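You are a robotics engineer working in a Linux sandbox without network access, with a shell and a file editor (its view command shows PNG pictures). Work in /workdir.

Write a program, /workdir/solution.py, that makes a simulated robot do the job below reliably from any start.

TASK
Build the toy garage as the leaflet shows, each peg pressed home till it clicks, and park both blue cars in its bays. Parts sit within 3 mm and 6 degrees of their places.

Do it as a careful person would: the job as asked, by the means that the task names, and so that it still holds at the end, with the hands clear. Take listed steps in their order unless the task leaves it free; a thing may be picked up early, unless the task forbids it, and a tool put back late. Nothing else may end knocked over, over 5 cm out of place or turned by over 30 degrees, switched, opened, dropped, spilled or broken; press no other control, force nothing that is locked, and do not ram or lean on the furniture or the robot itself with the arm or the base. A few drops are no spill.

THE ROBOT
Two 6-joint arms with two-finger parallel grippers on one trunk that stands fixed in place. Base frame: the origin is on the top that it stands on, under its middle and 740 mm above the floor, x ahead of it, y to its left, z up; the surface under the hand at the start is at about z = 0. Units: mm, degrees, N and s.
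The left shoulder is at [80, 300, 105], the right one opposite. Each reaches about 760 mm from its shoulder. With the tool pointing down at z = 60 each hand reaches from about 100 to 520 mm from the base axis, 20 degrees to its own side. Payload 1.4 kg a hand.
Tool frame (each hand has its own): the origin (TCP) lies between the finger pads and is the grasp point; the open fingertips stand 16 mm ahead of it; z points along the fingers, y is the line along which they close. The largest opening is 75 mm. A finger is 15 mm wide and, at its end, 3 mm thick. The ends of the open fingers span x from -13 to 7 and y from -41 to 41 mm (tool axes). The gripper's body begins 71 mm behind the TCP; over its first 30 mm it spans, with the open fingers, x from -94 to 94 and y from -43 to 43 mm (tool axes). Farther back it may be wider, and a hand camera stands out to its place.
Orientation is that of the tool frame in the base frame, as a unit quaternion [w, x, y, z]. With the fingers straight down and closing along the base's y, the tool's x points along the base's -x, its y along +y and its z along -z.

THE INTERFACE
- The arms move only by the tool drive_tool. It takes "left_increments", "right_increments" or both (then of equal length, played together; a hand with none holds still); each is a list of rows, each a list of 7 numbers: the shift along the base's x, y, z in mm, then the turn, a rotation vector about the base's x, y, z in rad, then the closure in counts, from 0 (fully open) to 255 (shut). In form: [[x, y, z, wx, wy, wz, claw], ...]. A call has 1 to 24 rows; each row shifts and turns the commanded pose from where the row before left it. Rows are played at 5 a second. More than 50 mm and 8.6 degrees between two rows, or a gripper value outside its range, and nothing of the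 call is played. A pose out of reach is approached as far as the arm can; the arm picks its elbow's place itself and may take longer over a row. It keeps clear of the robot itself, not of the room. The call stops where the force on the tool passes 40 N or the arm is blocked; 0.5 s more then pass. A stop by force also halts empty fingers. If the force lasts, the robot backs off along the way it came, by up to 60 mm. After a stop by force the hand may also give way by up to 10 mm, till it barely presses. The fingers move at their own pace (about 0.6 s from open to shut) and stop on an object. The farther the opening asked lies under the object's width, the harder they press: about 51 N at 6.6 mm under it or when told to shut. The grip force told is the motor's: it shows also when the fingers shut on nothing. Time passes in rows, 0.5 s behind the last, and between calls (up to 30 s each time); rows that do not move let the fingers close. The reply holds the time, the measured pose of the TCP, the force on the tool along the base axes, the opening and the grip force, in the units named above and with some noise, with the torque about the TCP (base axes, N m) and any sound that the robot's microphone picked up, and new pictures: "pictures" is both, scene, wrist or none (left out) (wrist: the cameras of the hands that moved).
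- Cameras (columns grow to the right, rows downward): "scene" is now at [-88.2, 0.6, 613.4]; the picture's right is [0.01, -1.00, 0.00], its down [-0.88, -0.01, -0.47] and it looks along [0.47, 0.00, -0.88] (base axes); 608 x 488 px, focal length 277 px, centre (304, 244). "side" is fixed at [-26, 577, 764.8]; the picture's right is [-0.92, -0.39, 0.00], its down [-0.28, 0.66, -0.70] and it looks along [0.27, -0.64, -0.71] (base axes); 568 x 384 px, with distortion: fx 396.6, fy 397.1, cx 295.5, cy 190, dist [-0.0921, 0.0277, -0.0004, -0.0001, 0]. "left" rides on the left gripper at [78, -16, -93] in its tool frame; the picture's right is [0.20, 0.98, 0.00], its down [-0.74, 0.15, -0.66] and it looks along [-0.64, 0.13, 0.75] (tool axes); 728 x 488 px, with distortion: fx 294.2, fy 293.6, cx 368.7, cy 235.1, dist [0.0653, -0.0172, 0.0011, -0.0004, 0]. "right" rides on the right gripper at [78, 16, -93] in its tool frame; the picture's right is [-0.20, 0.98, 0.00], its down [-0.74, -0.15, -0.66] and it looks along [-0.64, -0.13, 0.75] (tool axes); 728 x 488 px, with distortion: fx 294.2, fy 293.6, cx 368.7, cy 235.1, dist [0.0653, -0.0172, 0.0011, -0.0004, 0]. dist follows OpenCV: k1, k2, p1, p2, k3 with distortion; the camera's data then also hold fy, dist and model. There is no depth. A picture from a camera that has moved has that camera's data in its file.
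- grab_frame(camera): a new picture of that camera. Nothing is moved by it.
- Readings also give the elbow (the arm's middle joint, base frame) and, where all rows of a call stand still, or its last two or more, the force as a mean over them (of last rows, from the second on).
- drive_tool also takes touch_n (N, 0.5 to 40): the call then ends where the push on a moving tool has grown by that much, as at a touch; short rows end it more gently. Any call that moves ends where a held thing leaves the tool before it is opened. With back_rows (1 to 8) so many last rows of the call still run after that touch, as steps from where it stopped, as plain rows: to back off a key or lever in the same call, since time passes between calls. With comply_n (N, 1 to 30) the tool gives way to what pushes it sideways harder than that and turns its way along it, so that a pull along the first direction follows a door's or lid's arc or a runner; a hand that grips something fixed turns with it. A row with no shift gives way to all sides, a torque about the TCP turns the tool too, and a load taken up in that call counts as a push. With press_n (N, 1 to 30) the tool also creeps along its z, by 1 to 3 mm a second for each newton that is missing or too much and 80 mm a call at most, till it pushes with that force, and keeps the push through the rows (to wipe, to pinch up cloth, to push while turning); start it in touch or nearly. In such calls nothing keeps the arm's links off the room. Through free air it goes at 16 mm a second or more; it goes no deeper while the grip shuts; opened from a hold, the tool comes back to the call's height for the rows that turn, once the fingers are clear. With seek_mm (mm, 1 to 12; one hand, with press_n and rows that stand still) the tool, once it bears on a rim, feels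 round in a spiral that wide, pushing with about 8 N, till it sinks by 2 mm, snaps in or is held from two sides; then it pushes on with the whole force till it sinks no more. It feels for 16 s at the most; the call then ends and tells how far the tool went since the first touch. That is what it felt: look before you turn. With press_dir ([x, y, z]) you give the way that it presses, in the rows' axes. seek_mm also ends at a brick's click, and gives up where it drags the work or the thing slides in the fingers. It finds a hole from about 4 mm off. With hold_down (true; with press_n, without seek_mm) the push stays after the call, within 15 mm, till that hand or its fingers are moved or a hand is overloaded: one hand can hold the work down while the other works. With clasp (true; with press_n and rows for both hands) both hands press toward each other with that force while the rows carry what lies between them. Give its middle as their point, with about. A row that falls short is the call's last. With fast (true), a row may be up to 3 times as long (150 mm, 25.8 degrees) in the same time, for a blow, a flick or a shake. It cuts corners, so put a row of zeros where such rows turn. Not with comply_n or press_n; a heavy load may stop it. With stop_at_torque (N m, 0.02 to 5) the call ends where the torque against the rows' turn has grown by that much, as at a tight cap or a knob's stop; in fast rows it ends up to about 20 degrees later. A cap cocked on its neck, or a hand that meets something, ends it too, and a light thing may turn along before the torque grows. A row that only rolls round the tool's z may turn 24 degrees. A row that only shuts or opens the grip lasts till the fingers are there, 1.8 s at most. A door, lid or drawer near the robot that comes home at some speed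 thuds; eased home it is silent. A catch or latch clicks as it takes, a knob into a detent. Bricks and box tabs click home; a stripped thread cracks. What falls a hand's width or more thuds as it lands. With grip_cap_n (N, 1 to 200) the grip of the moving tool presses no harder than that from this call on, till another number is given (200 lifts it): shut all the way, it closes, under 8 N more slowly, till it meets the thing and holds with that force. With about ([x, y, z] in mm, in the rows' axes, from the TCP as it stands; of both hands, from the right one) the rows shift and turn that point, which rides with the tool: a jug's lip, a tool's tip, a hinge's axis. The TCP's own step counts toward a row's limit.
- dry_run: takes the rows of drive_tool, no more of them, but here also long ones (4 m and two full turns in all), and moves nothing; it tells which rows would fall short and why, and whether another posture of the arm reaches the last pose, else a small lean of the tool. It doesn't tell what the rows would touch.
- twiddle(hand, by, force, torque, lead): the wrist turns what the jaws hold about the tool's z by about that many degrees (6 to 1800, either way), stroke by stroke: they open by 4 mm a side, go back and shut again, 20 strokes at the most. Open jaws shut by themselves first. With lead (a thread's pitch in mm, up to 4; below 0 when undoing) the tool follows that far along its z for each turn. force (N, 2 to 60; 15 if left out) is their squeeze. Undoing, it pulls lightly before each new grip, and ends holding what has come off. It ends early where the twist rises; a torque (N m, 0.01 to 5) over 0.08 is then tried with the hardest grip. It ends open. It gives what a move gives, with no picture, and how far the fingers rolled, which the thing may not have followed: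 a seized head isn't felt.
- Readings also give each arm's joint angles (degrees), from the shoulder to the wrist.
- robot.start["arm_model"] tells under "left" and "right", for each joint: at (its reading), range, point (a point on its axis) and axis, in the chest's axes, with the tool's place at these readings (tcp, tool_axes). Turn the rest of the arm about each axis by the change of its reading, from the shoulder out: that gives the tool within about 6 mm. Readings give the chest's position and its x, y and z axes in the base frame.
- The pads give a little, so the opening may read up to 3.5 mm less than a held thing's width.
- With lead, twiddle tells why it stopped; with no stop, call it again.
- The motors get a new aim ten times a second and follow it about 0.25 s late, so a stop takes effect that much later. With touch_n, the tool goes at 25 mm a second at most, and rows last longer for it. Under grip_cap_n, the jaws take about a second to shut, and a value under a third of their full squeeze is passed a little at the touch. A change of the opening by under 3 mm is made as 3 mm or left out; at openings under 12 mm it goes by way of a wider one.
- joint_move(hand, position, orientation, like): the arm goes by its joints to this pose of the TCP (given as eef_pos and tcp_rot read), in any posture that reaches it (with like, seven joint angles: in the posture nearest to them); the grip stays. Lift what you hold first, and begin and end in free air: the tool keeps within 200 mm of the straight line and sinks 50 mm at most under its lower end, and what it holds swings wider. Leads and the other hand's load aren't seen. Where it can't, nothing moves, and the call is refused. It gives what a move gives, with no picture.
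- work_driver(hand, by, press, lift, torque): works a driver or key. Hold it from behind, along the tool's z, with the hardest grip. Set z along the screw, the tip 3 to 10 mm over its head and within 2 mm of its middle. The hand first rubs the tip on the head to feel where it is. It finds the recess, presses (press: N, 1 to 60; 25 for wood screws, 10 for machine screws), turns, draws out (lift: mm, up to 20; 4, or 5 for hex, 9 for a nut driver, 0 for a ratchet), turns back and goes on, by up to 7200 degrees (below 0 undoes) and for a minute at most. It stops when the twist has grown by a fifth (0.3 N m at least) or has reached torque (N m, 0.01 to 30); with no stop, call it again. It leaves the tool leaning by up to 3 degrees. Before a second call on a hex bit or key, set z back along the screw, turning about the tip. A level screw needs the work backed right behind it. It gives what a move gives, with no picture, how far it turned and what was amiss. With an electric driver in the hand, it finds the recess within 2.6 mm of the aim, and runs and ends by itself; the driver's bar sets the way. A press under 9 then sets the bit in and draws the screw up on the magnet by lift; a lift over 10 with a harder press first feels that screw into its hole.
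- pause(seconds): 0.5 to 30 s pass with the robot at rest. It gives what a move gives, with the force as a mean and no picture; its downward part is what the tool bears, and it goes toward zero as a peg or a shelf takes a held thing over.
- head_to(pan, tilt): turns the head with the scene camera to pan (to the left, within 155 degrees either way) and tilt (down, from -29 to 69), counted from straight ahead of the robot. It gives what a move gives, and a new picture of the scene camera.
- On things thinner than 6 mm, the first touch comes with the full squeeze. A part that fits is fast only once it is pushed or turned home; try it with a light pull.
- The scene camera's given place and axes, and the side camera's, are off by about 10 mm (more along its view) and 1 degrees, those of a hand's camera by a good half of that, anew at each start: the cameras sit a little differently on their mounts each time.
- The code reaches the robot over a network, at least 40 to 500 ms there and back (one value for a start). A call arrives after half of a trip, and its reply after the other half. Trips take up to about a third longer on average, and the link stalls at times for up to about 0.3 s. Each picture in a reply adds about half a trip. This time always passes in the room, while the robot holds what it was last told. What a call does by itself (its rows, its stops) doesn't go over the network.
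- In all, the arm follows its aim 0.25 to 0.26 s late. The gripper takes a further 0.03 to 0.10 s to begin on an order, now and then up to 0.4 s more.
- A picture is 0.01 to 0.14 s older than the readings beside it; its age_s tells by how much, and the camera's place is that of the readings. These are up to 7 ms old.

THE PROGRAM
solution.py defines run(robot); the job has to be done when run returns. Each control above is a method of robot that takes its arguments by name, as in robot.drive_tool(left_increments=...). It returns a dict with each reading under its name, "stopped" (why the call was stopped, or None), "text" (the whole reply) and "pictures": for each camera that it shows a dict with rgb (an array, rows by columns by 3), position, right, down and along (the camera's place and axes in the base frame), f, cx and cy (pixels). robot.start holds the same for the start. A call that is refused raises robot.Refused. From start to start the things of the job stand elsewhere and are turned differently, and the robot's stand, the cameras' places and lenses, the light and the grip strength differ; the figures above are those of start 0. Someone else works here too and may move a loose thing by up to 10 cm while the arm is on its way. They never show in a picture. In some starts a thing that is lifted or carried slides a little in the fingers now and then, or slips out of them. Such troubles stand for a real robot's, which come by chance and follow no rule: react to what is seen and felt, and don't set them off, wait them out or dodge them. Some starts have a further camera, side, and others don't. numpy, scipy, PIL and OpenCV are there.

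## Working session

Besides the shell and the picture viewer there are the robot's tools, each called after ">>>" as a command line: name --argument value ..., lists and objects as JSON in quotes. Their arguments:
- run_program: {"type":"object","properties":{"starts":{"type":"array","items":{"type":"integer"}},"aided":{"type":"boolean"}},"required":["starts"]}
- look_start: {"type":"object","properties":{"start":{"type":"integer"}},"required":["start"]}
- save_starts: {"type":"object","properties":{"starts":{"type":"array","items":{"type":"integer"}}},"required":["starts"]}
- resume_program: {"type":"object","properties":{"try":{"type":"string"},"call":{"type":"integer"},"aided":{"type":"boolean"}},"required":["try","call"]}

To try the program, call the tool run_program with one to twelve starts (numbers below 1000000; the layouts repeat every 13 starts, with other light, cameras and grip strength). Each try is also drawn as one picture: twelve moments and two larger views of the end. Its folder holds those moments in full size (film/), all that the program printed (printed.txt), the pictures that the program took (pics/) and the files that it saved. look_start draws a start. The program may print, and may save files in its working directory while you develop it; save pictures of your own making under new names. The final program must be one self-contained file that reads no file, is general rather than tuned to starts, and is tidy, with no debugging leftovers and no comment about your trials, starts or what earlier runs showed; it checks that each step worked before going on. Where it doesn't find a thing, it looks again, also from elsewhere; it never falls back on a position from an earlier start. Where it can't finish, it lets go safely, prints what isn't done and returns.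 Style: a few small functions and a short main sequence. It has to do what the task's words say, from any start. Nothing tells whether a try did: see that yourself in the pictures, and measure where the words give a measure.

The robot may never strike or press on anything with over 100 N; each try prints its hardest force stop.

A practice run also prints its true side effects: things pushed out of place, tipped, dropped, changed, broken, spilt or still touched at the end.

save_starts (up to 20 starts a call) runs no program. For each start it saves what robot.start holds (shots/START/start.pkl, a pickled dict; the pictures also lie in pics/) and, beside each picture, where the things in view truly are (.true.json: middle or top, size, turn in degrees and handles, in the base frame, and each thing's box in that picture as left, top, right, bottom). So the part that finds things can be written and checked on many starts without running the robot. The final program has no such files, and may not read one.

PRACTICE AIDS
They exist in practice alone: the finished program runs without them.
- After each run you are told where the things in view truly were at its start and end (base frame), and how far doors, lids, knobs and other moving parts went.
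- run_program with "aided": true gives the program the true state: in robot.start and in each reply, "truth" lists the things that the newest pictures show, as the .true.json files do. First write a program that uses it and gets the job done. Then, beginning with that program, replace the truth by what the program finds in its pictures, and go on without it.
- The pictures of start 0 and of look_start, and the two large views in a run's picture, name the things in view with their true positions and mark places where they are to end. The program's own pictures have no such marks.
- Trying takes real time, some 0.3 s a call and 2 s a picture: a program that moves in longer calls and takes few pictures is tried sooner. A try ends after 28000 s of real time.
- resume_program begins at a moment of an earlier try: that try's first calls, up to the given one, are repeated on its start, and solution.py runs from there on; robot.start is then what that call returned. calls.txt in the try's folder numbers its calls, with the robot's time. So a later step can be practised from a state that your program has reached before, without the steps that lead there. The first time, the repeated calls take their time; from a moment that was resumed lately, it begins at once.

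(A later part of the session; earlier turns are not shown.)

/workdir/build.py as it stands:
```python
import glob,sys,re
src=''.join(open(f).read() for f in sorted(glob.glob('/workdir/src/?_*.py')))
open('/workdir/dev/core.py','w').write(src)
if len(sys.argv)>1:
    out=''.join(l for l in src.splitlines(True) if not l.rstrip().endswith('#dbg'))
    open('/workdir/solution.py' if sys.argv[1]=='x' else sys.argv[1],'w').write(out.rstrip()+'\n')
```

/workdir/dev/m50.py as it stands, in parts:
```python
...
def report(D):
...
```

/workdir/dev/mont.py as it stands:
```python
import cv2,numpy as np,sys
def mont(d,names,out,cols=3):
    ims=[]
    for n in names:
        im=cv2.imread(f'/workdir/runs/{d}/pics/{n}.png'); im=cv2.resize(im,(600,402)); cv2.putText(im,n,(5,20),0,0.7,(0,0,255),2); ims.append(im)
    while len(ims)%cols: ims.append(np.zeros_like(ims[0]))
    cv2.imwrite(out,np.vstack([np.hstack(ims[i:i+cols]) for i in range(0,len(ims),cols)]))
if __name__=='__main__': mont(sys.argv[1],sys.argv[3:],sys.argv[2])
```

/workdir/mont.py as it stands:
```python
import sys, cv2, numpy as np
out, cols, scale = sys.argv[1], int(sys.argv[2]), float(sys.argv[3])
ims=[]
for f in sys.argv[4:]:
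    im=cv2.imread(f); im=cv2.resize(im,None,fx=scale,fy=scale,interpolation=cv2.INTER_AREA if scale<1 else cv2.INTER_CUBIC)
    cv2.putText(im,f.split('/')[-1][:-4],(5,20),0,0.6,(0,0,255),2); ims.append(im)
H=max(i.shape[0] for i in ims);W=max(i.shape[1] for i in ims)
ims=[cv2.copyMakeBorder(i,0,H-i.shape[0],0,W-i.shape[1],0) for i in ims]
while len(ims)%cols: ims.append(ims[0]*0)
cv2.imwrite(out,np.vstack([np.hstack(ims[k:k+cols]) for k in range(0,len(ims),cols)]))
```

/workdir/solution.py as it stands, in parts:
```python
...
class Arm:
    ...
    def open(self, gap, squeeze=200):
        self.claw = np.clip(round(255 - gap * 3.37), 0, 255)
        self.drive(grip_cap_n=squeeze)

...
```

```bash
cd /workdir; python build.py x; diff solution.py tmp/final_050.py; grep -n "dbg\|open(\|import " solution.py | grep -v "arm.open\|self.open\|watcher.open\|def open"; python -c "import ast;ast.parse(open('solution.py').read())"; cp solution.py tmp/final_053.py; cp -r src tmp/src_053
```

```text
2058c2058
<         check_car(bench, bench.look(arm), part, seat, 1.6)
---
>         check_car(bench, bench.look(arm), part, seat, 1.8)
2068,2069c2068,2069
<     for target in apply(raised(base.pose, top - 76), [(90, 0, 0), (0, 50, 0), (0, -50, 0), (-60, 0, 0)]):
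<         views += look_anywhere(bench, target, views, max(90, top - 25))
---
>     for target in apply(base.pose, [(90, 0, 14), (0, 50, 14), (0, -50, 14), (-60, 0, 14)]):
>         views += look_anywhere(bench, target, views, top)
2143c2143
<             check_car(bench, view, car, car.place, 2.1)
---
>             check_car(bench, view, car, car.place, 2.7)
2:import copy
4:import cv2
5:import numpy as np
6:from scipy.spatial import ConvexHull
7:from scipy.spatial.transform import Rotation
```

>>> run_program --starts '[173,174,175,176,177,178,179,180,181,182]'

```text
start 173: the program ran to its end; ended at 1816 s after 1555 calls; force stops 0; side effects: none; picture: runs/053_start173/film.png
truly, at the start (base frame, mm): garage base middle [302.0, 201.0, 12.0], turned -90.0 degrees; parking deck middle [379.0, 479.0, 25.0], turned -90.0 degrees; mini coupe middle [240.0, -50.0, 17.0], turned -90.0 degrees; mini coupe middle [287.0, -126.0, 17.0], turned -93.0 degrees; fuel pump middle [363.0, -5.0, 12.0], turned 68.0 degrees; fuel pump middle [369.0, -116.0, 12.0], turned 88.0 degrees; pillar middle [465.0, -18.0, 45.0], turned -90.0 degrees; pillar middle [465.0, -76.0, 45.0], turned -90.0 degrees; pillar middle [465.0, -134.0, 45.0], turned -90.0 degrees; pillar middle [465.0, -192.0, 45.0], turned -90.0 degrees; garage ramp middle [234.0, 479.0, 45.0], turned -90.0 degrees; lamp post middle [400.0, -18.0, 38.0], turned -90.0 degrees; lamp post middle [400.0, -76.0, 38.0], turned -90.0 degrees; parking sign middle [330.0, -192.0, 36.0], turned -90.0 degrees; railing middle [335.0, -96.0, 9.0], turned 85.0 degrees; railing middle [66.0, -144.0, 5.0], turned 70.0 degrees
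truly, at the end (base frame, mm): garage base middle [300.0, 200.0, 12.0], turned -89.0 degrees; parking deck middle [298.0, 261.0, 95.0], turned -89.0 degrees; mini coupe middle [332.0, 261.0, 103.0], turned -89.0 degrees; mini coupe middle [265.0, 261.0, 103.0], turned -88.0 degrees; fuel pump middle [298.0, 285.0, 37.0], turned -89.0 degrees; fuel pump middle [299.0, 237.0, 37.0], turned -89.0 degrees; pillar middle [368.0, 202.0, 55.0], turned -179.0 degrees; pillar middle [365.0, 324.0, 55.0], turned -179.0 degrees; pillar middle [232.0, 199.0, 55.0], turned -89.0 degrees; pillar middle [229.0, 321.0, 55.0], turned 91.0 degrees; garage ramp middle [301.0, 124.0, 55.0], turned -89.0 degrees; lamp post middle [338.0, 323.0, 124.0], turned -89.0 degrees; lamp post middle [256.0, 322.0, 124.0], turned 1.0 degrees; parking sign middle [297.0, 323.0, 122.0], turned 91.0 degrees; railing middle [370.0, 262.0, 102.0], turned 91.0 degrees; railing middle [226.0, 259.0, 102.0], turned 91.0 degrees
the right hand has missed
the right arm cannot reach so far
The garage is built and both cars are parked.

start 174: the program ran to its end; ended at 2019 s after 1432 calls; force stops 0; side effects: none; picture: runs/053_start174/film.png
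truly, at the start (base frame, mm): garage base middle [311.0, 198.0, 12.0], turned -176.0 degrees; parking deck middle [384.0, 490.0, 25.0], turned 83.0 degrees; mini coupe middle [240.0, -50.0, 17.0], turned -90.0 degrees; mini coupe middle [246.0, -187.0, 17.0], turned 11.0 degrees; fuel pump middle [277.0, 41.0, 8.0], turned -106.0 degrees; fuel pump middle [315.0, -155.0, 12.0], turned -86.0 degrees; pillar middle [465.0, -18.0, 45.0], turned -90.0 degrees; pillar middle [465.0, -76.0, 45.0], turned -90.0 degrees; pillar middle [465.0, -134.0, 45.0], turned -90.0 degrees; pillar middle [465.0, -192.0, 45.0], turned -90.0 degrees; garage ramp middle [228.0, 510.0, 45.0], turned -85.0 degrees; lamp post middle [400.0, -18.0, 38.0], turned -90.0 degrees; lamp post middle [400.0, -76.0, 38.0], turned -90.0 degrees; parking sign middle [330.0, -192.0, 36.0], turned -90.0 degrees; railing middle [342.0, -70.0, 16.0], turned -90.0 degrees; railing middle [294.0, -70.0, 16.0], turned -90.0 degrees
truly, at the end (base frame, mm): garage base middle [310.0, 199.0, 12.0], turned -176.0 degrees; parking deck middle [370.0, 204.0, 95.0], turned -176.0 degrees; mini coupe middle [372.0, 169.0, 103.0], turned -176.0 degrees; mini coupe middle [367.0, 237.0, 103.0], turned -175.0 degrees; fuel pump middle [347.0, 201.0, 37.0], turned 5.0 degrees; fuel pump middle [395.0, 205.0, 37.0], turned 3.0 degrees; pillar middle [436.0, 139.0, 55.0], turned -176.0 degrees; pillar middle [427.0, 275.0, 55.0], turned -86.0 degrees; pillar middle [314.0, 131.0, 55.0], turned -86.0 degrees; pillar middle [305.0, 267.0, 55.0], turned -175.0 degrees; garage ramp middle [233.0, 194.0, 55.0], turned -176.0 degrees; lamp post middle [435.0, 167.0, 124.0], turned -176.0 degrees; lamp post middle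 [429.0, 249.0, 124.0], turned -86.0 degrees; parking sign middle [432.0, 208.0, 122.0], turned -176.0 degrees; railing middle [365.0, 275.0, 102.0], turned 5.0 degrees; railing middle [375.0, 132.0, 102.0], turned 4.0 degrees
The garage is built and both cars are parked.

start 175: the program ran to its end; ended at 1563 s after 1293 calls; force stops 0; side effects: none; picture: runs/053_start175/film.png
truly, at the start (base frame, mm): garage base middle [297.0, 262.0, 12.0], turned -95.0 degrees; parking deck middle [354.0, 547.0, 25.0], turned -7.0 degrees; mini coupe middle [190.0, 0.0, 17.0], turned -90.0 degrees; mini coupe middle [0.0, -114.0, 13.0], turned 8.0 degrees; fuel pump middle [266.0, 52.0, 12.0], turned -81.0 degrees; fuel pump middle [350.0, -142.0, 27.0], turned -90.0 degrees; pillar middle [415.0, 32.0, 45.0], turned -90.0 degrees; pillar middle [415.0, -26.0, 45.0], turned -90.0 degrees; pillar middle [415.0, -84.0, 45.0], turned -90.0 degrees; pillar middle [415.0, -142.0, 45.0], turned -90.0 degrees; garage ramp middle [198.0, 586.0, 28.0], turned -87.0 degrees; lamp post middle [350.0, 32.0, 38.0], turned -90.0 degrees; lamp post middle [350.0, -26.0, 38.0], turned -90.0 degrees; parking sign middle [280.0, -142.0, 36.0], turned -90.0 degrees; railing middle [367.0, 101.0, 5.0], turned 14.0 degrees; railing middle [202.0, -107.0, 9.0], turned 114.0 degrees
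truly, at the end (base frame, mm): garage base middle [296.0, 263.0, 12.0], turned -95.0 degrees; parking deck middle [301.0, 324.0, 95.0], turned -95.0 degrees; mini coupe middle [268.0, 328.0, 103.0], turned -95.0 degrees; mini coupe middle [334.0, 321.0, 103.0], turned -94.0 degrees; fuel pump middle [299.0, 300.0, 37.0], turned 86.0 degrees; fuel pump middle [303.0, 348.0, 37.0], turned 85.0 degrees; pillar middle [374.0, 379.0, 55.0], turned 85.0 degrees; pillar middle [363.0, 258.0, 55.0], turned 85.0 degrees; pillar middle [238.0, 391.0, 55.0], turned 85.0 degrees; pillar middle [228.0, 269.0, 55.0], turned -95.0 degrees; garage ramp middle [289.0, 187.0, 55.0], turned -95.0 degrees; lamp post middle [266.0, 389.0, 124.0], turned -95.0 degrees; lamp post middle [348.0, 382.0, 124.0], turned -6.0 degrees; parking sign middle [307.0, 386.0, 122.0], turned 86.0 degrees; railing middle [230.0, 331.0, 102.0], turned -95.0 degrees; railing middle [373.0, 317.0, 102.0], turned -96.0 degrees
The garage is built and both cars are parked.

start 176: the program ran to its end; ended at 1940 s after 1486 calls; force stops 0; side effects: none; picture: runs/053_start176/film.png
truly, at the start (base frame, mm): garage base middle [241.0, 129.0, 12.0], turned -177.0 degrees; parking deck middle [383.0, 416.0, 25.0], turned -83.0 degrees; mini coupe middle [240.0, -100.0, 17.0], turned -90.0 degrees; mini coupe middle [174.0, -176.0, 13.0], turned -86.0 degrees; fuel pump middle [380.0, -167.0, 12.0], turned 173.0 degrees; fuel pump middle [372.0, -245.0, 12.0], turned 180.0 degrees; pillar middle [465.0, -68.0, 45.0], turned -90.0 degrees; pillar middle [465.0, -126.0, 45.0], turned -90.0 degrees; pillar middle [465.0, -184.0, 45.0], turned -90.0 degrees; pillar middle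 [465.0, -242.0, 45.0], turned -90.0 degrees; garage ramp middle [239.0, 396.0, 45.0], turned -83.0 degrees; lamp post middle [400.0, -68.0, 38.0], turned -90.0 degrees; lamp post middle [400.0, -126.0, 38.0], turned -90.0 degrees; parking sign middle [330.0, -242.0, 36.0], turned -90.0 degrees; railing middle [348.0, -209.0, 9.0], turned -2.0 degrees; railing middle [294.0, -120.0, 16.0], turned -90.0 degrees
truly, at the end (base frame, mm): garage base middle [241.0, 129.0, 12.0], turned -177.0 degrees; parking deck middle [302.0, 132.0, 95.0], turned -177.0 degrees; mini coupe middle [303.0, 98.0, 103.0], turned -177.0 degrees; mini coupe middle [301.0, 165.0, 103.0], turned -177.0 degrees; fuel pump middle [278.0, 130.0, 37.0], turned -177.0 degrees; fuel pump middle [326.0, 133.0, 37.0], turned -177.0 degrees; pillar middle [360.0, 202.0, 55.0], turned -177.0 degrees; pillar middle [366.0, 66.0, 55.0], turned -88.0 degrees; pillar middle [245.0, 61.0, 55.0], turned -87.0 degrees; pillar middle [238.0, 197.0, 55.0], turned 92.0 degrees; garage ramp middle [165.0, 125.0, 55.0], turned -177.0 degrees; lamp post middle [366.0, 94.0, 124.0], turned -177.0 degrees; lamp post middle [362.0, 176.0, 124.0], turned -178.0 degrees; parking sign middle [364.0, 135.0, 122.0], turned -178.0 degrees; railing middle [299.0, 204.0, 102.0], turned -177.0 degrees; railing middle [305.0, 60.0, 102.0], turned 2.0 degrees
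a pillar cannot be seated as it is held
a car is not where it was
the left hand has missed
The garage is built and both cars are parked.

start 177: the program ran to its end; ended at 2744 s after 1797 calls; force stops 0; side effects: none; picture: runs/053_start177/film.png
truly, at the start (base frame, mm): garage base middle [297.0, 231.0, 12.0], turned 161.0 degrees; parking deck middle [400.0, 490.0, 25.0], turned -90.0 degrees; mini coupe middle [240.0, -50.0, 17.0], turned -90.0 degrees; mini coupe middle [240.0, -155.0, 17.0], turned -90.0 degrees; fuel pump middle [334.0, -131.0, 12.0], turned 97.0 degrees; fuel pump middle [424.0, 52.0, 8.0], turned -132.0 degrees; pillar middle [465.0, -18.0, 45.0], turned -90.0 degrees; pillar middle [465.0, -76.0, 45.0], turned -90.0 degrees; pillar middle [465.0, -134.0, 45.0], turned -90.0 degrees; pillar middle [465.0, -192.0, 45.0], turned -90.0 degrees; garage ramp middle [260.0, 473.0, 28.0], turned 74.0 degrees; lamp post middle [400.0, -18.0, 38.0], turned -90.0 degrees; lamp post middle [400.0, -76.0, 38.0], turned -90.0 degrees; parking sign middle [330.0, -192.0, 36.0], turned -90.0 degrees; railing middle [199.0, 54.0, 5.0], turned -1.0 degrees; railing middle [142.0, -156.0, 5.0], turned 138.0 degrees
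truly, at the end (base frame, mm): garage base middle [300.0, 237.0, 12.0], turned 160.0 degrees; parking deck middle [357.0, 217.0, 95.0], turned 160.0 degrees; mini coupe middle [368.0, 249.0, 103.0], turned 160.0 degrees; mini coupe middle [345.0, 185.0, 103.0], turned 160.0 degrees; fuel pump middle [380.0, 208.0, 37.0], turned 160.0 degrees; fuel pump middle [335.0, 224.0, 37.0], turned -20.0 degrees; pillar middle [438.0, 259.0, 55.0], turned 70.0 degrees; pillar middle [392.0, 131.0, 55.0], turned 70.0 degrees; pillar middle [323.0, 301.0, 55.0], turned 70.0 degrees; pillar middle [277.0, 173.0, 55.0], turned 70.0 degrees; garage ramp middle [228.0, 262.0, 55.0], turned 161.0 degrees; lamp post middle [429.0, 234.0, 124.0], turned -20.0 degrees; lamp post middle [401.0, 157.0, 124.0], turned -109.0 degrees; parking sign middle [415.0, 196.0, 122.0], turned 161.0 degrees; railing middle [332.0, 149.0, 102.0], turned 160.0 degrees; railing middle [381.0, 285.0, 102.0], turned 160.0 degrees
the left hand has met something
a ramp cannot be seated as it is held
the left arm cannot go that way
a railing is not where it was
The garage is built and both cars are parked.

start 178: the program ran to its end; ended at 1613 s after 1230 calls; force stops 0; side effects: none; picture: runs/053_start178/film.png
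truly, at the start (base frame, mm): garage base middle [220.0, -85.0, 12.0], turned -166.0 degrees; parking deck middle [372.0, 169.0, 25.0], turned -93.0 degrees; mini coupe middle [234.0, -312.0, 17.0], turned -151.0 degrees; mini coupe middle [240.0, -455.0, 17.0], turned -90.0 degrees; fuel pump middle [400.0, -434.0, 27.0], turned -90.0 degrees; fuel pump middle [383.0, -481.0, 12.0], turned 35.0 degrees; pillar middle [465.0, -318.0, 45.0], turned -90.0 degrees; pillar middle [465.0, -376.0, 45.0], turned -90.0 degrees; pillar middle [465.0, -434.0, 45.0], turned -90.0 degrees; pillar middle [465.0, -492.0, 45.0], turned -90.0 degrees; garage ramp middle [227.0, 176.0, 45.0], turned -93.0 degrees; lamp post middle [400.0, -318.0, 38.0], turned -90.0 degrees; lamp post middle [400.0, -376.0, 38.0], turned -90.0 degrees; parking sign middle [330.0, -492.0, 36.0], turned -90.0 degrees; railing middle [320.0, -429.0, 9.0], turned -123.0 degrees; railing middle [126.0, -441.0, 5.0], turned 49.0 degrees
truly, at the end (base frame, mm): garage base middle [220.0, -85.0, 12.0], turned -166.0 degrees; parking deck middle [279.0, -70.0, 95.0], turned -166.0 degrees; mini coupe middle [287.0, -104.0, 103.0], turned -166.0 degrees; mini coupe middle [270.0, -38.0, 103.0], turned -167.0 degrees; fuel pump middle [303.0, -65.0, 37.0], turned 14.0 degrees; fuel pump middle [256.0, -76.0, 37.0], turned -166.0 degrees; pillar middle [236.0, -151.0, 55.0], turned -76.0 degrees; pillar middle [204.0, -19.0, 55.0], turned -166.0 degrees; pillar middle [355.0, -122.0, 55.0], turned -166.0 degrees; pillar middle [322.0, 10.0, 55.0], turned 104.0 degrees; garage ramp middle [146.0, -103.0, 55.0], turned -166.0 degrees; lamp post middle [330.0, -16.0, 124.0], turned -76.0 degrees; lamp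 post middle [349.0, -96.0, 124.0], turned -76.0 degrees; parking sign middle [339.0, -56.0, 122.0], turned 14.0 degrees; railing middle [296.0, -140.0, 102.0], turned 14.0 degrees; railing middle [262.0, 0.0, 102.0], turned 14.0 degrees
The garage is built and both cars are parked.

start 179: the program ran to its end; ended at 3154 s after 1925 calls; force stops 0; side effects: none; picture: runs/053_start179/film.png
truly, at the start (base frame, mm): garage base middle [333.0, 193.0, 12.0], turned 86.0 degrees; parking deck middle [380.0, 491.0, 25.0], turned -172.0 degrees; mini coupe middle [233.0, -36.0, 17.0], turned -136.0 degrees; mini coupe middle [68.0, -142.0, 13.0], turned 126.0 degrees; fuel pump middle [376.0, -143.0, 12.0], turned 85.0 degrees; fuel pump middle [414.0, -168.0, 12.0], turned -63.0 degrees; pillar middle [465.0, -18.0, 45.0], turned -90.0 degrees; pillar middle [465.0, -76.0, 45.0], turned -90.0 degrees; pillar middle [465.0, -134.0, 45.0], turned -90.0 degrees; pillar middle [465.0, -192.0, 45.0], turned -90.0 degrees; garage ramp middle [255.0, 489.0, 45.0], turned -90.0 degrees; lamp post middle [400.0, -18.0, 38.0], turned -90.0 degrees; lamp post middle [400.0, -76.0, 38.0], turned -90.0 degrees; parking sign middle [330.0, -192.0, 36.0], turned -90.0 degrees; railing middle [346.0, -15.0, 9.0], turned 157.0 degrees; railing middle [278.0, -121.0, 9.0], turned 143.0 degrees
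truly, at the end (base frame, mm): garage base middle [333.0, 194.0, 12.0], turned 85.0 degrees; parking deck middle [327.0, 133.0, 95.0], turned 85.0 degrees; mini coupe middle [360.0, 130.0, 103.0], turned 87.0 degrees; mini coupe middle [292.0, 135.0, 103.0], turned 86.0 degrees; fuel pump middle [330.0, 157.0, 37.0], turned -94.0 degrees; fuel pump middle [326.0, 109.0, 37.0], turned 86.0 degrees; pillar middle [401.0, 188.0, 55.0], turned -5.0 degrees; pillar middle [391.0, 67.0, 55.0], turned -5.0 degrees; pillar middle [255.0, 78.0, 55.0], turned -5.0 degrees; pillar middle [265.0, 200.0, 55.0], turned 85.0 degrees; garage ramp middle [339.0, 270.0, 55.0], turned 85.0 degrees; lamp post middle [363.0, 67.0, 124.0], turned -96.0 degrees; lamp post middle [281.0, 74.0, 124.0], turned -94.0 degrees; parking sign middle [322.0, 71.0, 122.0], turned -95.0 degrees; railing middle [399.0, 127.0, 102.0], turned 85.0 degrees; railing middle [255.0, 139.0, 102.0], turned 86.0 degrees
the left hand does not see what it is to take
a pillar does not go home
there is no room to lay the pillar down
a pillar is not where it was
a pillar is not where it was
a pillar is not where it was
the left arm cannot go that way
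The garage is built and both cars are parked.

start 180: the program ran to its end; ended at 1909 s after 1411 calls; force stops 0; side effects: none; picture: runs/053_start180/film.png
truly, at the start (base frame, mm): garage base middle [265.0, -189.0, 12.0], turned 82.0 degrees; parking deck middle [400.0, 90.0, 25.0], turned -90.0 degrees; mini coupe middle [240.0, -450.0, 17.0], turned -90.0 degrees; mini coupe middle [46.0, -577.0, 13.0], turned -137.0 degrees; fuel pump middle [260.0, -362.0, 8.0], turned 91.0 degrees; fuel pump middle [362.0, -535.0, 12.0], turned 145.0 degrees; pillar middle [465.0, -418.0, 45.0], turned -90.0 degrees; pillar middle [465.0, -476.0, 45.0], turned -90.0 degrees; pillar middle [465.0, -534.0, 45.0], turned -90.0 degrees; pillar middle [465.0, -592.0, 45.0], turned -90.0 degrees; garage ramp middle [243.0, 96.0, 28.0], turned -89.0 degrees; lamp post middle [400.0, -418.0, 38.0], turned -90.0 degrees; lamp post middle [400.0, -476.0, 38.0], turned -90.0 degrees; parking sign middle [330.0, -592.0, 36.0], turned -90.0 degrees; railing middle [360.0, -440.0, 9.0], turned 100.0 degrees; railing middle [127.0, -459.0, 5.0], turned -47.0 degrees
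truly, at the end (base frame, mm): garage base middle [264.0, -191.0, 12.0], turned 82.0 degrees; parking deck middle [254.0, -252.0, 95.0], turned 82.0 degrees; mini coupe middle [221.0, -248.0, 103.0], turned 83.0 degrees; mini coupe middle [288.0, -257.0, 103.0], turned 82.0 degrees; fuel pump middle [252.0, -275.0, 37.0], turned 83.0 degrees; fuel pump middle [259.0, -228.0, 37.0], turned 82.0 degrees; pillar middle [314.0, -321.0, 55.0], turned -98.0 degrees; pillar middle [331.0, -201.0, 55.0], turned 82.0 degrees; pillar middle [196.0, -182.0, 55.0], turned -99.0 degrees; pillar middle [179.0, -302.0, 55.0], turned 81.0 degrees; garage ramp middle [275.0, -115.0, 55.0], turned 82.0 degrees; lamp post middle [286.0, -319.0, 124.0], turned -98.0 degrees; lamp post middle [205.0, -308.0, 124.0], turned -98.0 degrees; parking sign middle [246.0, -314.0, 122.0], turned -98.0 degrees; railing middle [326.0, -262.0, 102.0], turned -98.0 degrees; railing middle [183.0, -242.0, 102.0], turned -98.0 degrees
The garage is built and both cars are parked.

start 181: the program ran to its end; ended at 1892 s after 1417 calls; force stops 0; side effects: none; picture: runs/053_start181/film.png
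truly, at the start (base frame, mm): garage base middle [308.0, -191.0, 12.0], turned -149.0 degrees; parking deck middle [400.0, 90.0, 25.0], turned -90.0 degrees; mini coupe middle [240.0, -450.0, 17.0], turned -90.0 degrees; mini coupe middle [70.0, -558.0, 13.0], turned 90.0 degrees; fuel pump middle [414.0, -522.0, 12.0], turned 8.0 degrees; fuel pump middle [351.0, -556.0, 12.0], turned 98.0 degrees; pillar middle [465.0, -418.0, 45.0], turned -90.0 degrees; pillar middle [465.0, -476.0, 45.0], turned -90.0 degrees; pillar middle [465.0, -534.0, 45.0], turned -90.0 degrees; pillar middle [465.0, -592.0, 45.0], turned -90.0 degrees; garage ramp middle [255.0, 89.0, 45.0], turned -90.0 degrees; lamp post middle [400.0, -418.0, 38.0], turned -90.0 degrees; lamp post middle [400.0, -476.0, 38.0], turned -90.0 degrees; parking sign middle [330.0, -592.0, 36.0], turned -90.0 degrees; railing middle [342.0, -470.0, 16.0], turned -90.0 degrees; railing middle [227.0, -518.0, 9.0], turned -70.0 degrees
truly, at the end (base frame, mm): garage base middle [307.0, -191.0, 12.0], turned -149.0 degrees; parking deck middle [359.0, -160.0, 95.0], turned -149.0 degrees; mini coupe middle [342.0, -131.0, 103.0], turned -150.0 degrees; mini coupe middle [376.0, -189.0, 103.0], turned -148.0 degrees; fuel pump middle [339.0, -171.0, 37.0], turned -149.0 degrees; fuel pump middle [380.0, -146.0, 37.0], turned -149.0 degrees; pillar middle [376.0, -69.0, 55.0], turned -59.0 degrees; pillar middle [447.0, -185.0, 55.0], turned 31.0 degrees; pillar middle [342.0, -249.0, 55.0], turned 31.0 degrees; pillar middle [272.0, -133.0, 55.0], turned -149.0 degrees; garage ramp middle [242.0, -230.0, 55.0], turned -149.0 degrees; lamp post middle [391.0, -92.0, 124.0], turned -59.0 degrees; lamp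 post middle [433.0, -162.0, 124.0], turned 32.0 degrees; parking sign middle [412.0, -127.0, 122.0], turned 31.0 degrees; railing middle [396.0, -221.0, 102.0], turned 32.0 degrees; railing middle [321.0, -98.0, 102.0], turned 31.0 degrees
a pillar goes down without a click
The garage is built and both cars are parked.

start 182: the program ran to its end; ended at 1250 s after 1024 calls; force stops 0; side effects: none; picture: runs/053_start182/film.png
truly, at the start (base frame, mm): garage base middle [253.0, -2.0, 12.0], turned 46.0 degrees; parking deck middle [399.0, 291.0, 25.0], turned -90.0 degrees; mini coupe middle [240.0, -250.0, 17.0], turned -90.0 degrees; mini coupe middle [242.0, -386.0, 17.0], turned -132.0 degrees; fuel pump middle [361.0, -336.0, 12.0], turned -78.0 degrees; fuel pump middle [400.0, -392.0, 27.0], turned -90.0 degrees; pillar middle [465.0, -218.0, 45.0], turned -90.0 degrees; pillar middle [465.0, -276.0, 45.0], turned -90.0 degrees; pillar middle [465.0, -334.0, 45.0], turned -90.0 degrees; pillar middle [465.0, -392.0, 45.0], turned -90.0 degrees; garage ramp middle [254.0, 289.0, 45.0], turned -90.0 degrees; lamp post middle [400.0, -218.0, 38.0], turned -90.0 degrees; lamp post middle [400.0, -276.0, 38.0], turned -90.0 degrees; parking sign middle [330.0, -392.0, 36.0], turned -90.0 degrees; railing middle [328.0, -234.0, 9.0], turned 103.0 degrees; railing middle [294.0, -270.0, 16.0], turned -90.0 degrees
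truly, at the end (base frame, mm): garage base middle [251.0, -3.0, 12.0], turned 45.0 degrees; parking deck middle [207.0, -46.0, 95.0], turned 45.0 degrees; mini coupe middle [231.0, -69.0, 103.0], turned 45.0 degrees; mini coupe middle [184.0, -21.0, 103.0], turned 45.0 degrees; fuel pump middle [191.0, -63.0, 37.0], turned 46.0 degrees; fuel pump middle [224.0, -29.0, 37.0], turned -135.0 degrees; pillar middle [213.0, -137.0, 55.0], turned 45.0 degrees; pillar middle [116.0, -42.0, 55.0], turned 135.0 degrees; pillar middle [299.0, -51.0, 55.0], turned -134.0 degrees; pillar middle [202.0, 45.0, 55.0], turned 135.0 degrees; garage ramp middle [304.0, 51.0, 55.0], turned 45.0 degrees; lamp post middle [192.0, -119.0, 124.0], turned -44.0 degrees; lamp post middle [134.0, -61.0, 124.0], turned 45.0 degrees; parking sign middle [163.0, -90.0, 122.0], turned 44.0 degrees; railing middle [156.0, 5.0, 102.0], turned 45.0 degrees; railing middle [258.0, -97.0, 102.0], turned -135.0 degrees
a pump is not where it was
The garage is built and both cars are parked.
```

```bash
cd /workdir/dev; cat > m53.py <<'E'
from m50 import report
D={173:"300 200 12 -89;298 261 95 -89;332 261 103 -89;265 261 103 -88;298 285 37 -89;299 237 37 -89;368 202 55 -179;365 324 55 -179;232 199 55 -89;229 321 55 91;301 124 55 -89;338 323 124 -89;256 322 124 1;297 323 122 91;370 262 102 91;226 259 102 91",
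174:"310 199 12 -176;370 204 95 -176;372 169 103 -176;367 237 103 -175;347 201 37 5;395 205 37 3;436 139 55 -176;427 275 55 -86;314 131 55 -86;305 267 55 -175;233 194 55 -176;435 167 124 -176;429 249 124 -86;432 208 122 -176;365 275 102 5;375 132 102 4",
175:"296 263 12 -95;301 324 95 -95;268 328 103 -95;334 321 103 -94;299 300 37 86;303 348 37 85;374 379 55 85;363 258 55 85;238 391 55 85;228 269 55 -95;289 187 55 -95;266 389 124 -95;348 382 124 -6;307 386 122 86;230 331 102 -95;373 317 102 -96",
176:"241 129 12 -177;302 132 95 -177;303 98 103 -177;301 165 103 -177;278 130 37 -177;326 133 37 -177;360 202 55 -177;366 66 55 -88;245 61 55 -87;238 197 55 92;165 125 55 -177;366 94 124 -177;362 176 124 -178;364 135 122 -178;299 204 102 -177;305 60 102 2",
177:"300 237 12 160;357 217 95 160;368 249 103 160;345 185 103 160;380 208 37 160;335 224 37 -20;438 259 55 70;392 131 55 70;323 301 55 70;277 173 55 70;228 262 55 161;429 234 124 -20;401 157 124 -109;415 196 122 161;332 149 102 160;381 285 102 160",
178:"220 -85 12 -166;279 -70 95 -166;287 -104 103 -166;270 -38 103 -167;303 -65 37 14;256 -76 37 -166;236 -151 55 -76;204 -19 55 -166;355 -122 55 -166;322 10 55 104;146 -103 55 -166;330 -16 124 -76;349 -96 124 -76;339 -56 122 14;296 -140 102 14;262 0 102 14",
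179:"333 194 12 85;327 133 95 85;360 130 103 87;292 135 103 86;330 157 37 -94;326 109 37 86;401 188 55 -5;391 67 55 -5;255 78 55 -5;265 200 55 85;339 270 55 85;363 67 124 -96;281 74 124 -94;322 71 122 -95;399 127 102 85;255 139 102 86",
180:"264 -191 12 82;254 -252 95 82;221 -248 103 83;288 -257 103 82;252 -275 37 83;259 -228 37 82;314 -321 55 -98;331 -201 55 82;196 -182 55 -99;179 -302 55 81;275 -115 55 82;286 -319 124 -98;205 -308 124 -98;246 -314 122 -98;326 -262 102 -98;183 -242 102 -98",
181:"307 -191 12 -149;359 -160 95 -149;342 -131 103 -150;376 -189 103 -148;339 -171 37 -149;380 -146 37 -149;376 -69 55 -59;447 -185 55 31;342 -249 55 31;272 -133 55 -149;242 -230 55 -149;391 -92 124 -59;433 -162 124 32;412 -127 122 31;396 -221 102 32;321 -98 102 31",
182:"251 -3 12 45;207 -46 95 45;231 -69 103 45;184 -21 103 45;191 -63 37 46;224 -29 37 -135;213 -137 55 45;116 -42 55 135;299 -51 55 -134;202 45 55 135;304 51 55 45;192 -119 124 -44;134 -61 124 45;163 -90 122 44;156 5 102 45;258 -97 102 -135"}
if __name__=='__main__': report(D)
E
python m53.py; ls ../runs/053_start179/pics | grep png | sort -n | tr '\n' ' ' | cut -c330-2300
```

```text
173 16 pegged 1.4 mm dz 0.0 deg 0.8 cars [0.8 1. ] [[0.7, -0.3], [-0.7, -0.7]]
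174 16 pegged 1.5 mm dz 0.0 deg 1.0 cars [0.8 1.1] [[0.7, 0.4], [1.0, -0.2]]
175 16 pegged 1.6 mm dz 0.0 deg 1.1 cars [1.2 1. ] [[-1.0, -0.6], [0.1, -1.0]]
176 16 pegged 1.3 mm dz 0.0 deg 0.7 cars [0.7 0.9] [[0.7, -0.2], [-0.5, -0.7]]
177 16 pegged 1.4 mm dz 0.0 deg 0.8 cars [0.9 0.9] [[0.8, 0.4], [0.8, -0.4]]
178 16 pegged 1.4 mm dz 0.0 deg 0.7 cars [0.6 1.3] [[0.4, 0.5], [1.3, -0.3]]
179 16 pegged 1.3 mm dz 0.0 deg 1.8 cars [1.5 1.9] [[-0.3, -1.4], [-1.0, 1.6]]
180 16 pegged 1.2 mm dz 0.0 deg 1.2 cars [1.1 0.7] [[-1.1, 0.1], [-0.5, -0.5]]
181 16 pegged 1.3 mm dz 0.0 deg 1.3 cars [1.1 1.1] [[-0.0, -1.1], [1.1, 0.3]]
182 16 pegged 1.2 mm dz 0.0 deg 1.1 cars [1.2 1.4] [[0.5, -1.0], [1.4, 0.2]]
[ 0.22  -0.245] [0.78587531 0.68005514]
ight.png 130_left.png 141_right.png 148_right.png 155_left.png 162_left.png 171_right.png 182_left.png 189_left.png 196_left.png 202_left.png 209_right.png 215_left.png 220_left.png 226_right.png 235_left.png 241_left.png 248_left.png 257_right.png 261_right.png 277_right.png 282_right.png 288_left.png 296_left.png 303_left.png 309_left.png 313_left.png 318_left.png 324_left.png 328_left.png 335_left.png 343_right.png 349_left.png 353_left.png 378_left.png 384_right.png 391_right.png 393_left.png 397_right.png 399_left.png 428_right.png 432_right.png 448_right.png 452_right.png 461_left.png 465_left.png 491_left.png 498_left.png 502_left.png 526_left.png 530_left.png 547_left.png 551_left.png 555_left.png 565_left.png 569_left.png 579_left.png 593_left.png 601_right.png 605_right.png 607_left.png 609_right.png 611_left.png 621_right.png 623_left.png 627_right.png 629_left.png 644_right.png 646_left.png 650_right.png 652_left.png 666_right.png 668_left.png 672_right.png 674_left.png 687_right.png 689_left.png 693_right.png 695_left.png 709_right.png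 711_left.png 715_right.png 717_left.png 731_right.png 733_left.png 748_left.png 754_right.png 758_right.png 778_right.png 785_right.png 793_left.png 797_left.png 821_left.png 829_right.png 834_right.png 836_left.png 840_right.png 842_left.png 870_right.png 874_right.png 880_right.png 887_right.png 891_right.png 897_right.png 901_right.png 923_right.png 929_right.png 933_right.png 942_right.png 946_right.png 962_right.png 968_right.png 974_left.png 978_left.png 997_left.png 1005_right.png 1009_right.png 1011_left.png 1015_right.png 1017_left.png 1048_right.png 1052_right.png 1073_right.png 1079_right.png 1085_left.png 1089_left.png 1111_left.png 1115_left.png 1119_left.png 1146_right.png 1150_right.png 1156_right.png 1164_right.png 1168_right.png 1184_right.png 1191_right.png 1199_left.png 1203_left.png 1223_left.png 1229_right.png 1233_right.png 1235_left.png 1239_right.png 1241_left.png 1269_
```

View /workdir/runs/053_start179/film.png

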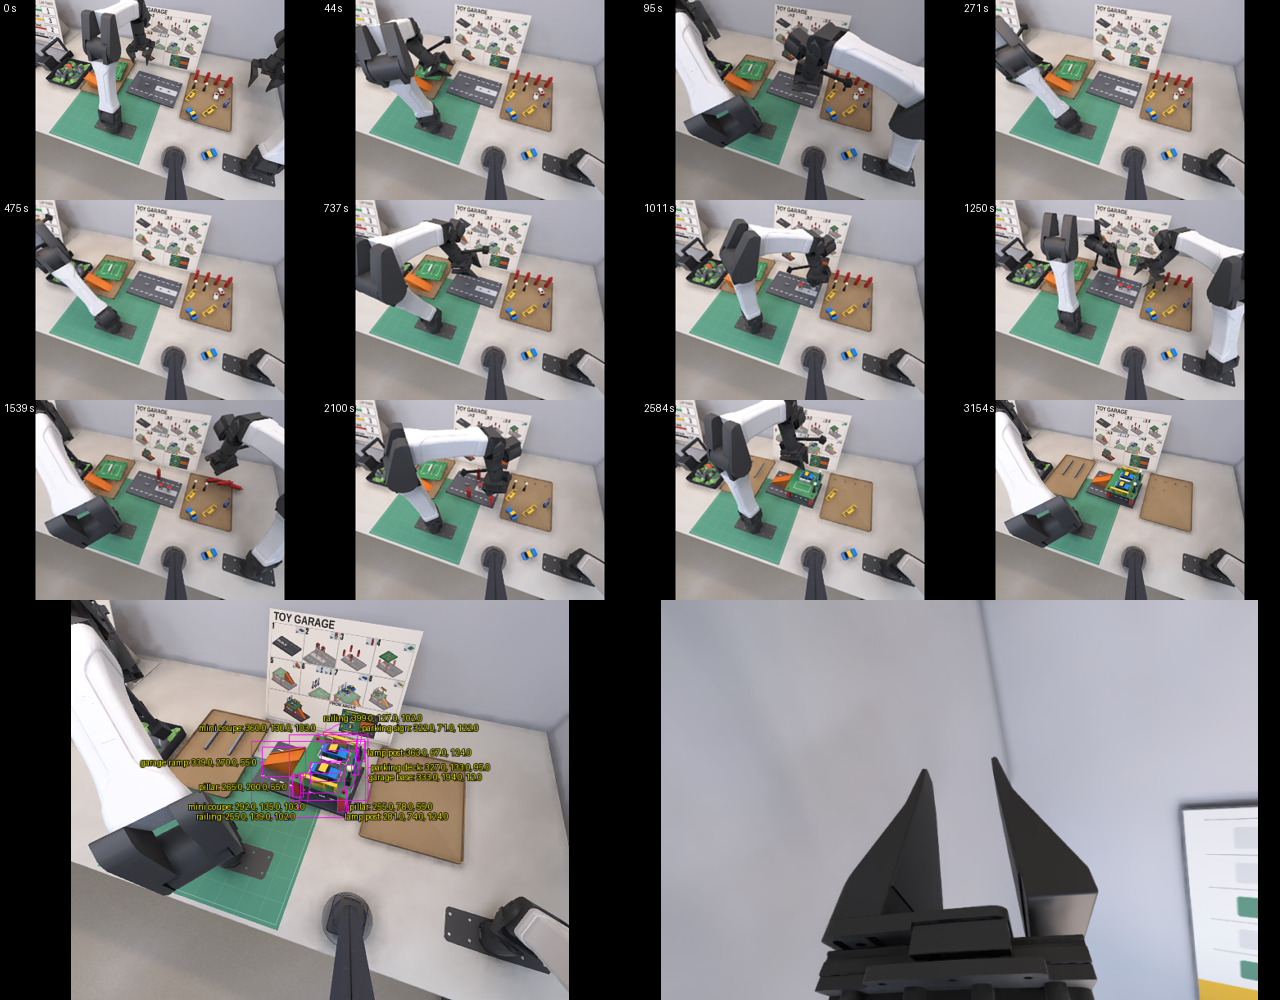

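```bash
cd /workdir; python dev/mont.py 053_start179 tmp/m179.png 530_left 717_left 754_right 758_right 870_right 874_right 880_right 887_right 891_right 897_right 901_right 923_right; python - <<'E'
import cv2
im=cv2.imread('/workdir/tmp/m179.png'); cv2.imwrite('/workdir/tmp/m179.png',cv2.resize(im,None,fx=0.8,fy=0.8,interpolation=cv2.INTER_AREA))
E
for s in 176 177 181 182; do echo; echo $s; ls runs/053_start$s/pics | grep png | sort -n | sed 's/_left.png/l/;s/_right.png/r/' | tr '\n' ' ' | cut -c150-; done
```

```text
176
r 132r 139l 143l 167l 172l 176l 199r 204r 219r 223r 232l 236l 257l 262l 266l 298r 302r 317r 321r 328l 332l 353l 357l 363r 368r 389r 420r 426r 433r 437r 453r 460l 466l 468r 472l 474r 498l 502l 519l 525l 529l 558r 562r 579r 583r 587r 612r 616r 639r 643r 649l 653l 676l 680l 686r 690r 709r 713r 721l 725l 744l 750l 754l 783l 787l 807l 813r 817r 821r 837r 851l 855l 869l 874l 878l 892l 907l 911l 928l 932l 938r 942r 962r 966r 973l 977l 997l 1001l 1005l 1024l 1029l 1053l 1057l 1061l 1082l 1086l 1102l 1108l 1112l 1138r 1142r 1156r 1160r 1164r 1174r 1180r 1184r 1209l 1213l 1219l 1223l 1241l 1247l 1254r 1258r 1280r 1284r 1292l 1296l 1325r 1333l 1337l 1359l 1367r 1371r 1373l 1377r 1379l 1398l 1406l 1410l 1426l 1430l 1434l 1457r 1461r 1479r 1485r 1491l 1495l 1517l 1521l 1525l 1545l 1549l 

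177
r 142r 147r 153l 158l 181l 186l 190l 223r 227r 246r 251r 257l 261l 285l 291l 295l 321l 325l 339l 346l 350l 370l 374l 385l 389l 408l 414l 420r 424r 451r 456r 464l 468l 491l 497r 501r 503l 508r 510l 524r 526l 530r 532l 547r 549l 553r 555l 586l 590l 613l 619l 623l 650l 654l 675l 679l 685r 689r 709r 714r 722l 726l 748l 755l 759l 785l 789l 806l 812r 816r 820r 828r 832r 850r 864l 868l 891l 899l 905r 909r 932r 966l 972l 985r 989r 1003r 1009r 1016l 1020l 1040l 1044l 1050r 1054r 1077r 1081r 1089l 1093l 1111l 1121r 1126r 1128l 1132r 1134l 1148r 1150l 1154r 1156l 1183l 1187l 1206l 1210l 1216r 1220r 1240r 1244r 1252l 1257l 1281l 1285l 1289l 1315l 1319l 1336l 1342l 1346l 1374l 1378l 1398l 1402l 1407l 1433l 1437l 1449l 1453l 1469l 1477r 1482r 1484l 1488r 1490l 1508l 1518l 1522l 1536l 1540l 1546r 1550r 1573r 1577r 1583l 1587l 1609l 1613l 1617l 1635l 1644r 1650l 1656l 1668r 1672r 1690r 1694r 1700l 1704l 1727l 1733r 1737r 1739l 1743r 1745l 1770r 1774r 1790r 1797r 1803l 1807l 1827l 1831l 1835l 1859l 1863l 

181
r 137r 142r 151l 155l 175l 181l 188r 192r 214r 218r 223r 251r 255r 270r 274r 283l 287l 308l 312l 319r 323r 346r 350r 355r 378r 382r 397r 403r 407r 438r 443r 461r 465r 470r 496r 500r 518r 522r 527r 549r 554r 572r 578r 582r 606r 610r 628r 663r 667r 675r 679r 698r 704r 710l 714l 735l 739l 747r 751r 770r 778l 782l 784r 788l 790r 821r 825r 845r 851l 858l 862l 877l 891r 896r 918r 922r 930l 934l 957l 961l 969r 973r 993r 998r 1002r 1016r 1031r 1035r 1054r 1058r 1062r 1090r 1094r 1109r 1113r 1117r 1139r 1143r 1157r 1161r 1165r 1195r 1199r 1213r 1217r 1221r 1238r 1246r 1250r 1266r 1274r 1278r 1297r 1305r 1309r 1325r 1329r 1333r 1354r 1358r 1372r 1376r 1384l 1388l 1406l 1412l 1418r 1423r 1445r 1449r 1453r 1473r 1477r 

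182
r 135r 162r 166r 188r 195r 204r 208r 223r 230r 236l 240l 264l 270r 277r 279l 283r 285l 317r 321r 337r 342r 346r 374r 378r 397r 403r 408r 437r 441r 459r 466r 470r 496r 500r 518r 525r 529r 557l 561l 577l 585r 592r 596r 613r 628l 632l 646l 650l 654l 667l 685r 689r 704r 710r 714r 733r 738r 752r 756r 760r 785r 789r 803r 809r 813r 837r 841r 855r 861r 865r 878r 886r 890r 906r 912r 916r 931r 937r 941r 957r 961r 965r 985r 989r 1005r 1009r 1016l 1020l 1040l 1044l 1048l 1073r 1077r 
```

View /workdir/tmp/m179.png

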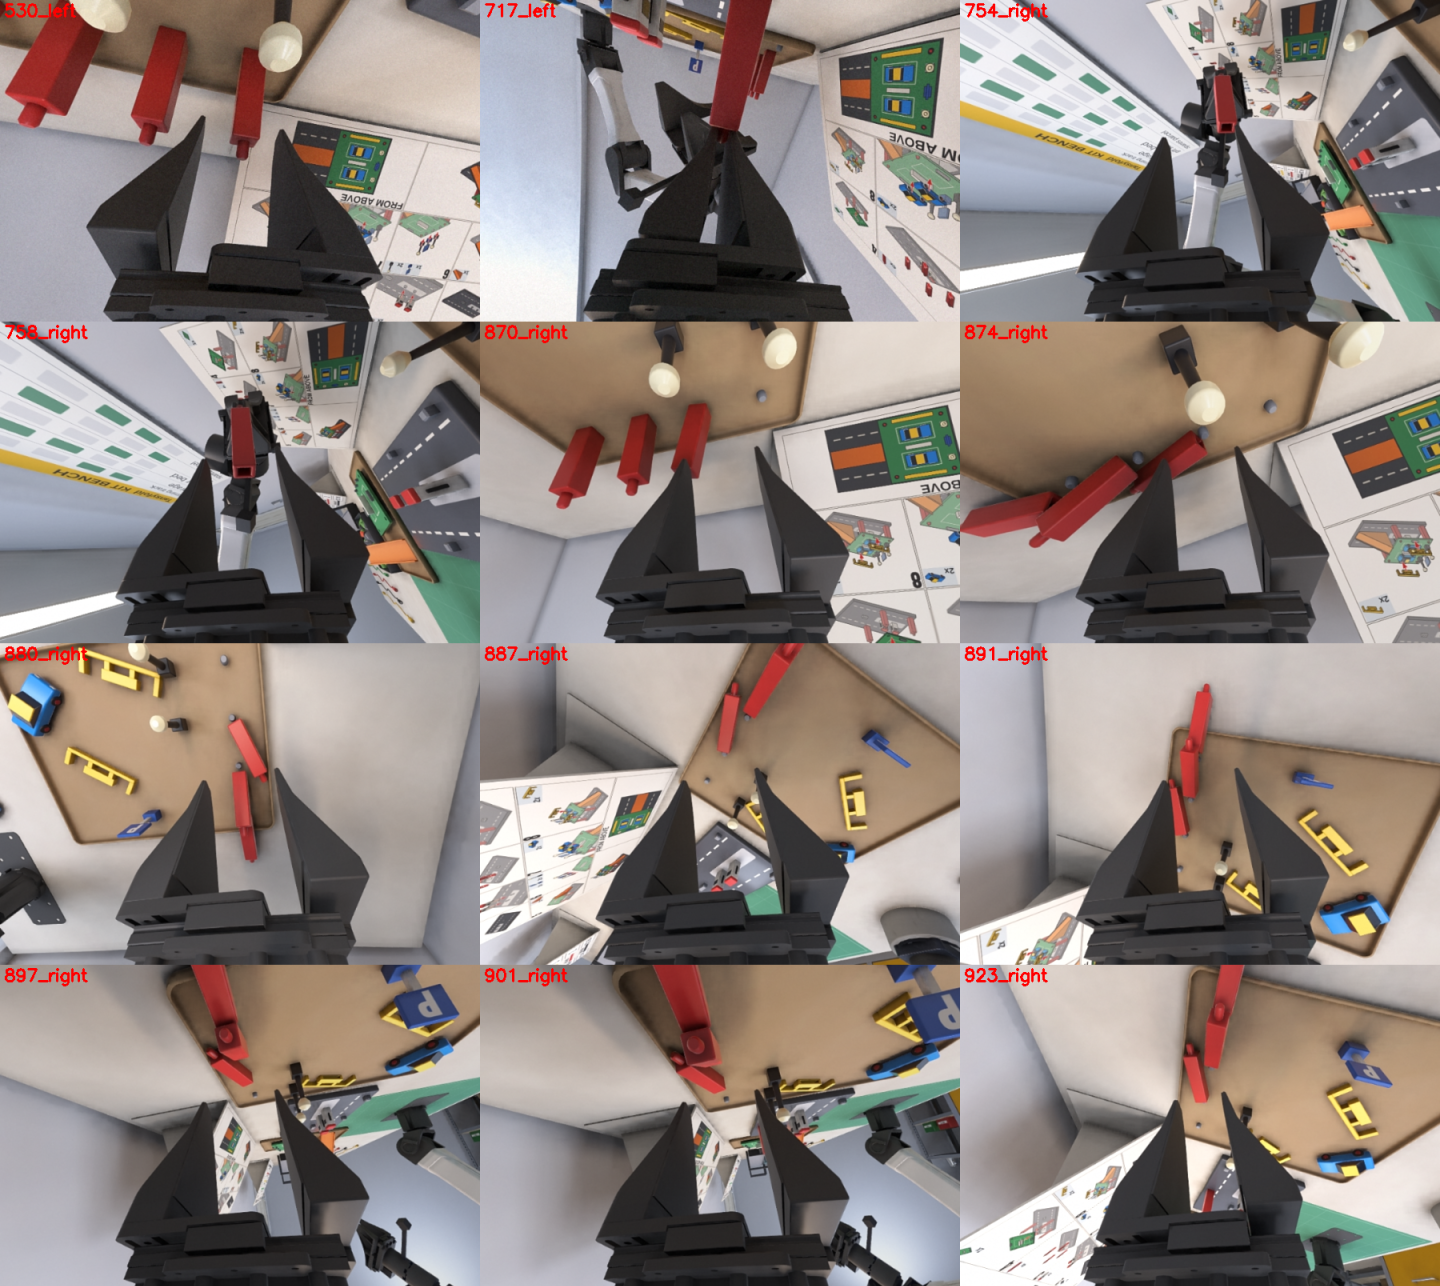

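```bash
cd /workdir; python - <<'E'
import cv2,numpy as np
rows=[('176',['1160_right','1164_right','1174_right','1180_right']),('177',['1650_right','1656_left','1668_right','1672_right']),('177',['1449_left','1453_left','1469_left','1508_left']),('181',['582_right','628_right','667_right','675_right']),('181',['698_right','770_right','784_right','790_right']),('182',['135_right','162_right','188_right','195_right'])]
out=[]
for s,ns in rows:
    r=[]
    for n in ns:
        im=cv2.imread(f'runs/053_start{s}/pics/{n}.png'); im=cv2.resize(im,(400,268),interpolation=cv2.INTER_AREA); cv2.putText(im,s+' '+n,(5,16),0,0.55,(0,0,255),2); r.append(im)
    out.append(np.hstack(r))
cv2.imwrite('tmp/mrest.png',np.vstack(out))
E
```

```text
[ WARN:0@0.053] global loadsave.cpp:275 findDecoder imread_('runs/053_start177/pics/1650_right.png'): can't open/read file: check file path/integrity
Traceback (most recent call last):
  File "<stdin>", line 7, in <module>
cv2.error: OpenCV(4.12.0) /io/opencv/modules/imgproc/src/resize.cpp:4208: error: (-215:Assertion failed) !ssize.empty() in function 'resize'
```

View /workdir/tmp/mrest.png

```text
The path /workdir/tmp/mrest.png does not exist. Please provide a valid path.
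```

```bash
cd /workdir; python - <<'E'
import cv2,numpy as np,glob
rows=[('176',[1160,1164,1174,1180]),('177',[1617,1635,1644,1668]),('177',[1449,1453,1469,1508]),('181',[582,628,667,675]),('181',[698,770,784,790]),('182',[135,162,188,195])]
out=[]
for s,ns in rows:
    r=[]
    for n in ns:
        f=glob.glob(f'runs/053_start{s}/pics/{n}_*.png')[0]; im=cv2.resize(cv2.imread(f),(400,268),interpolation=cv2.INTER_AREA); cv2.putText(im,s+' '+f.split('/')[-1][:-4],(5,16),0,0.55,(0,0,255),2); r.append(im)
    out.append(np.hstack(r))
cv2.imwrite('tmp/mrest.png',np.vstack(out))
E
```

```text
(no output)
```

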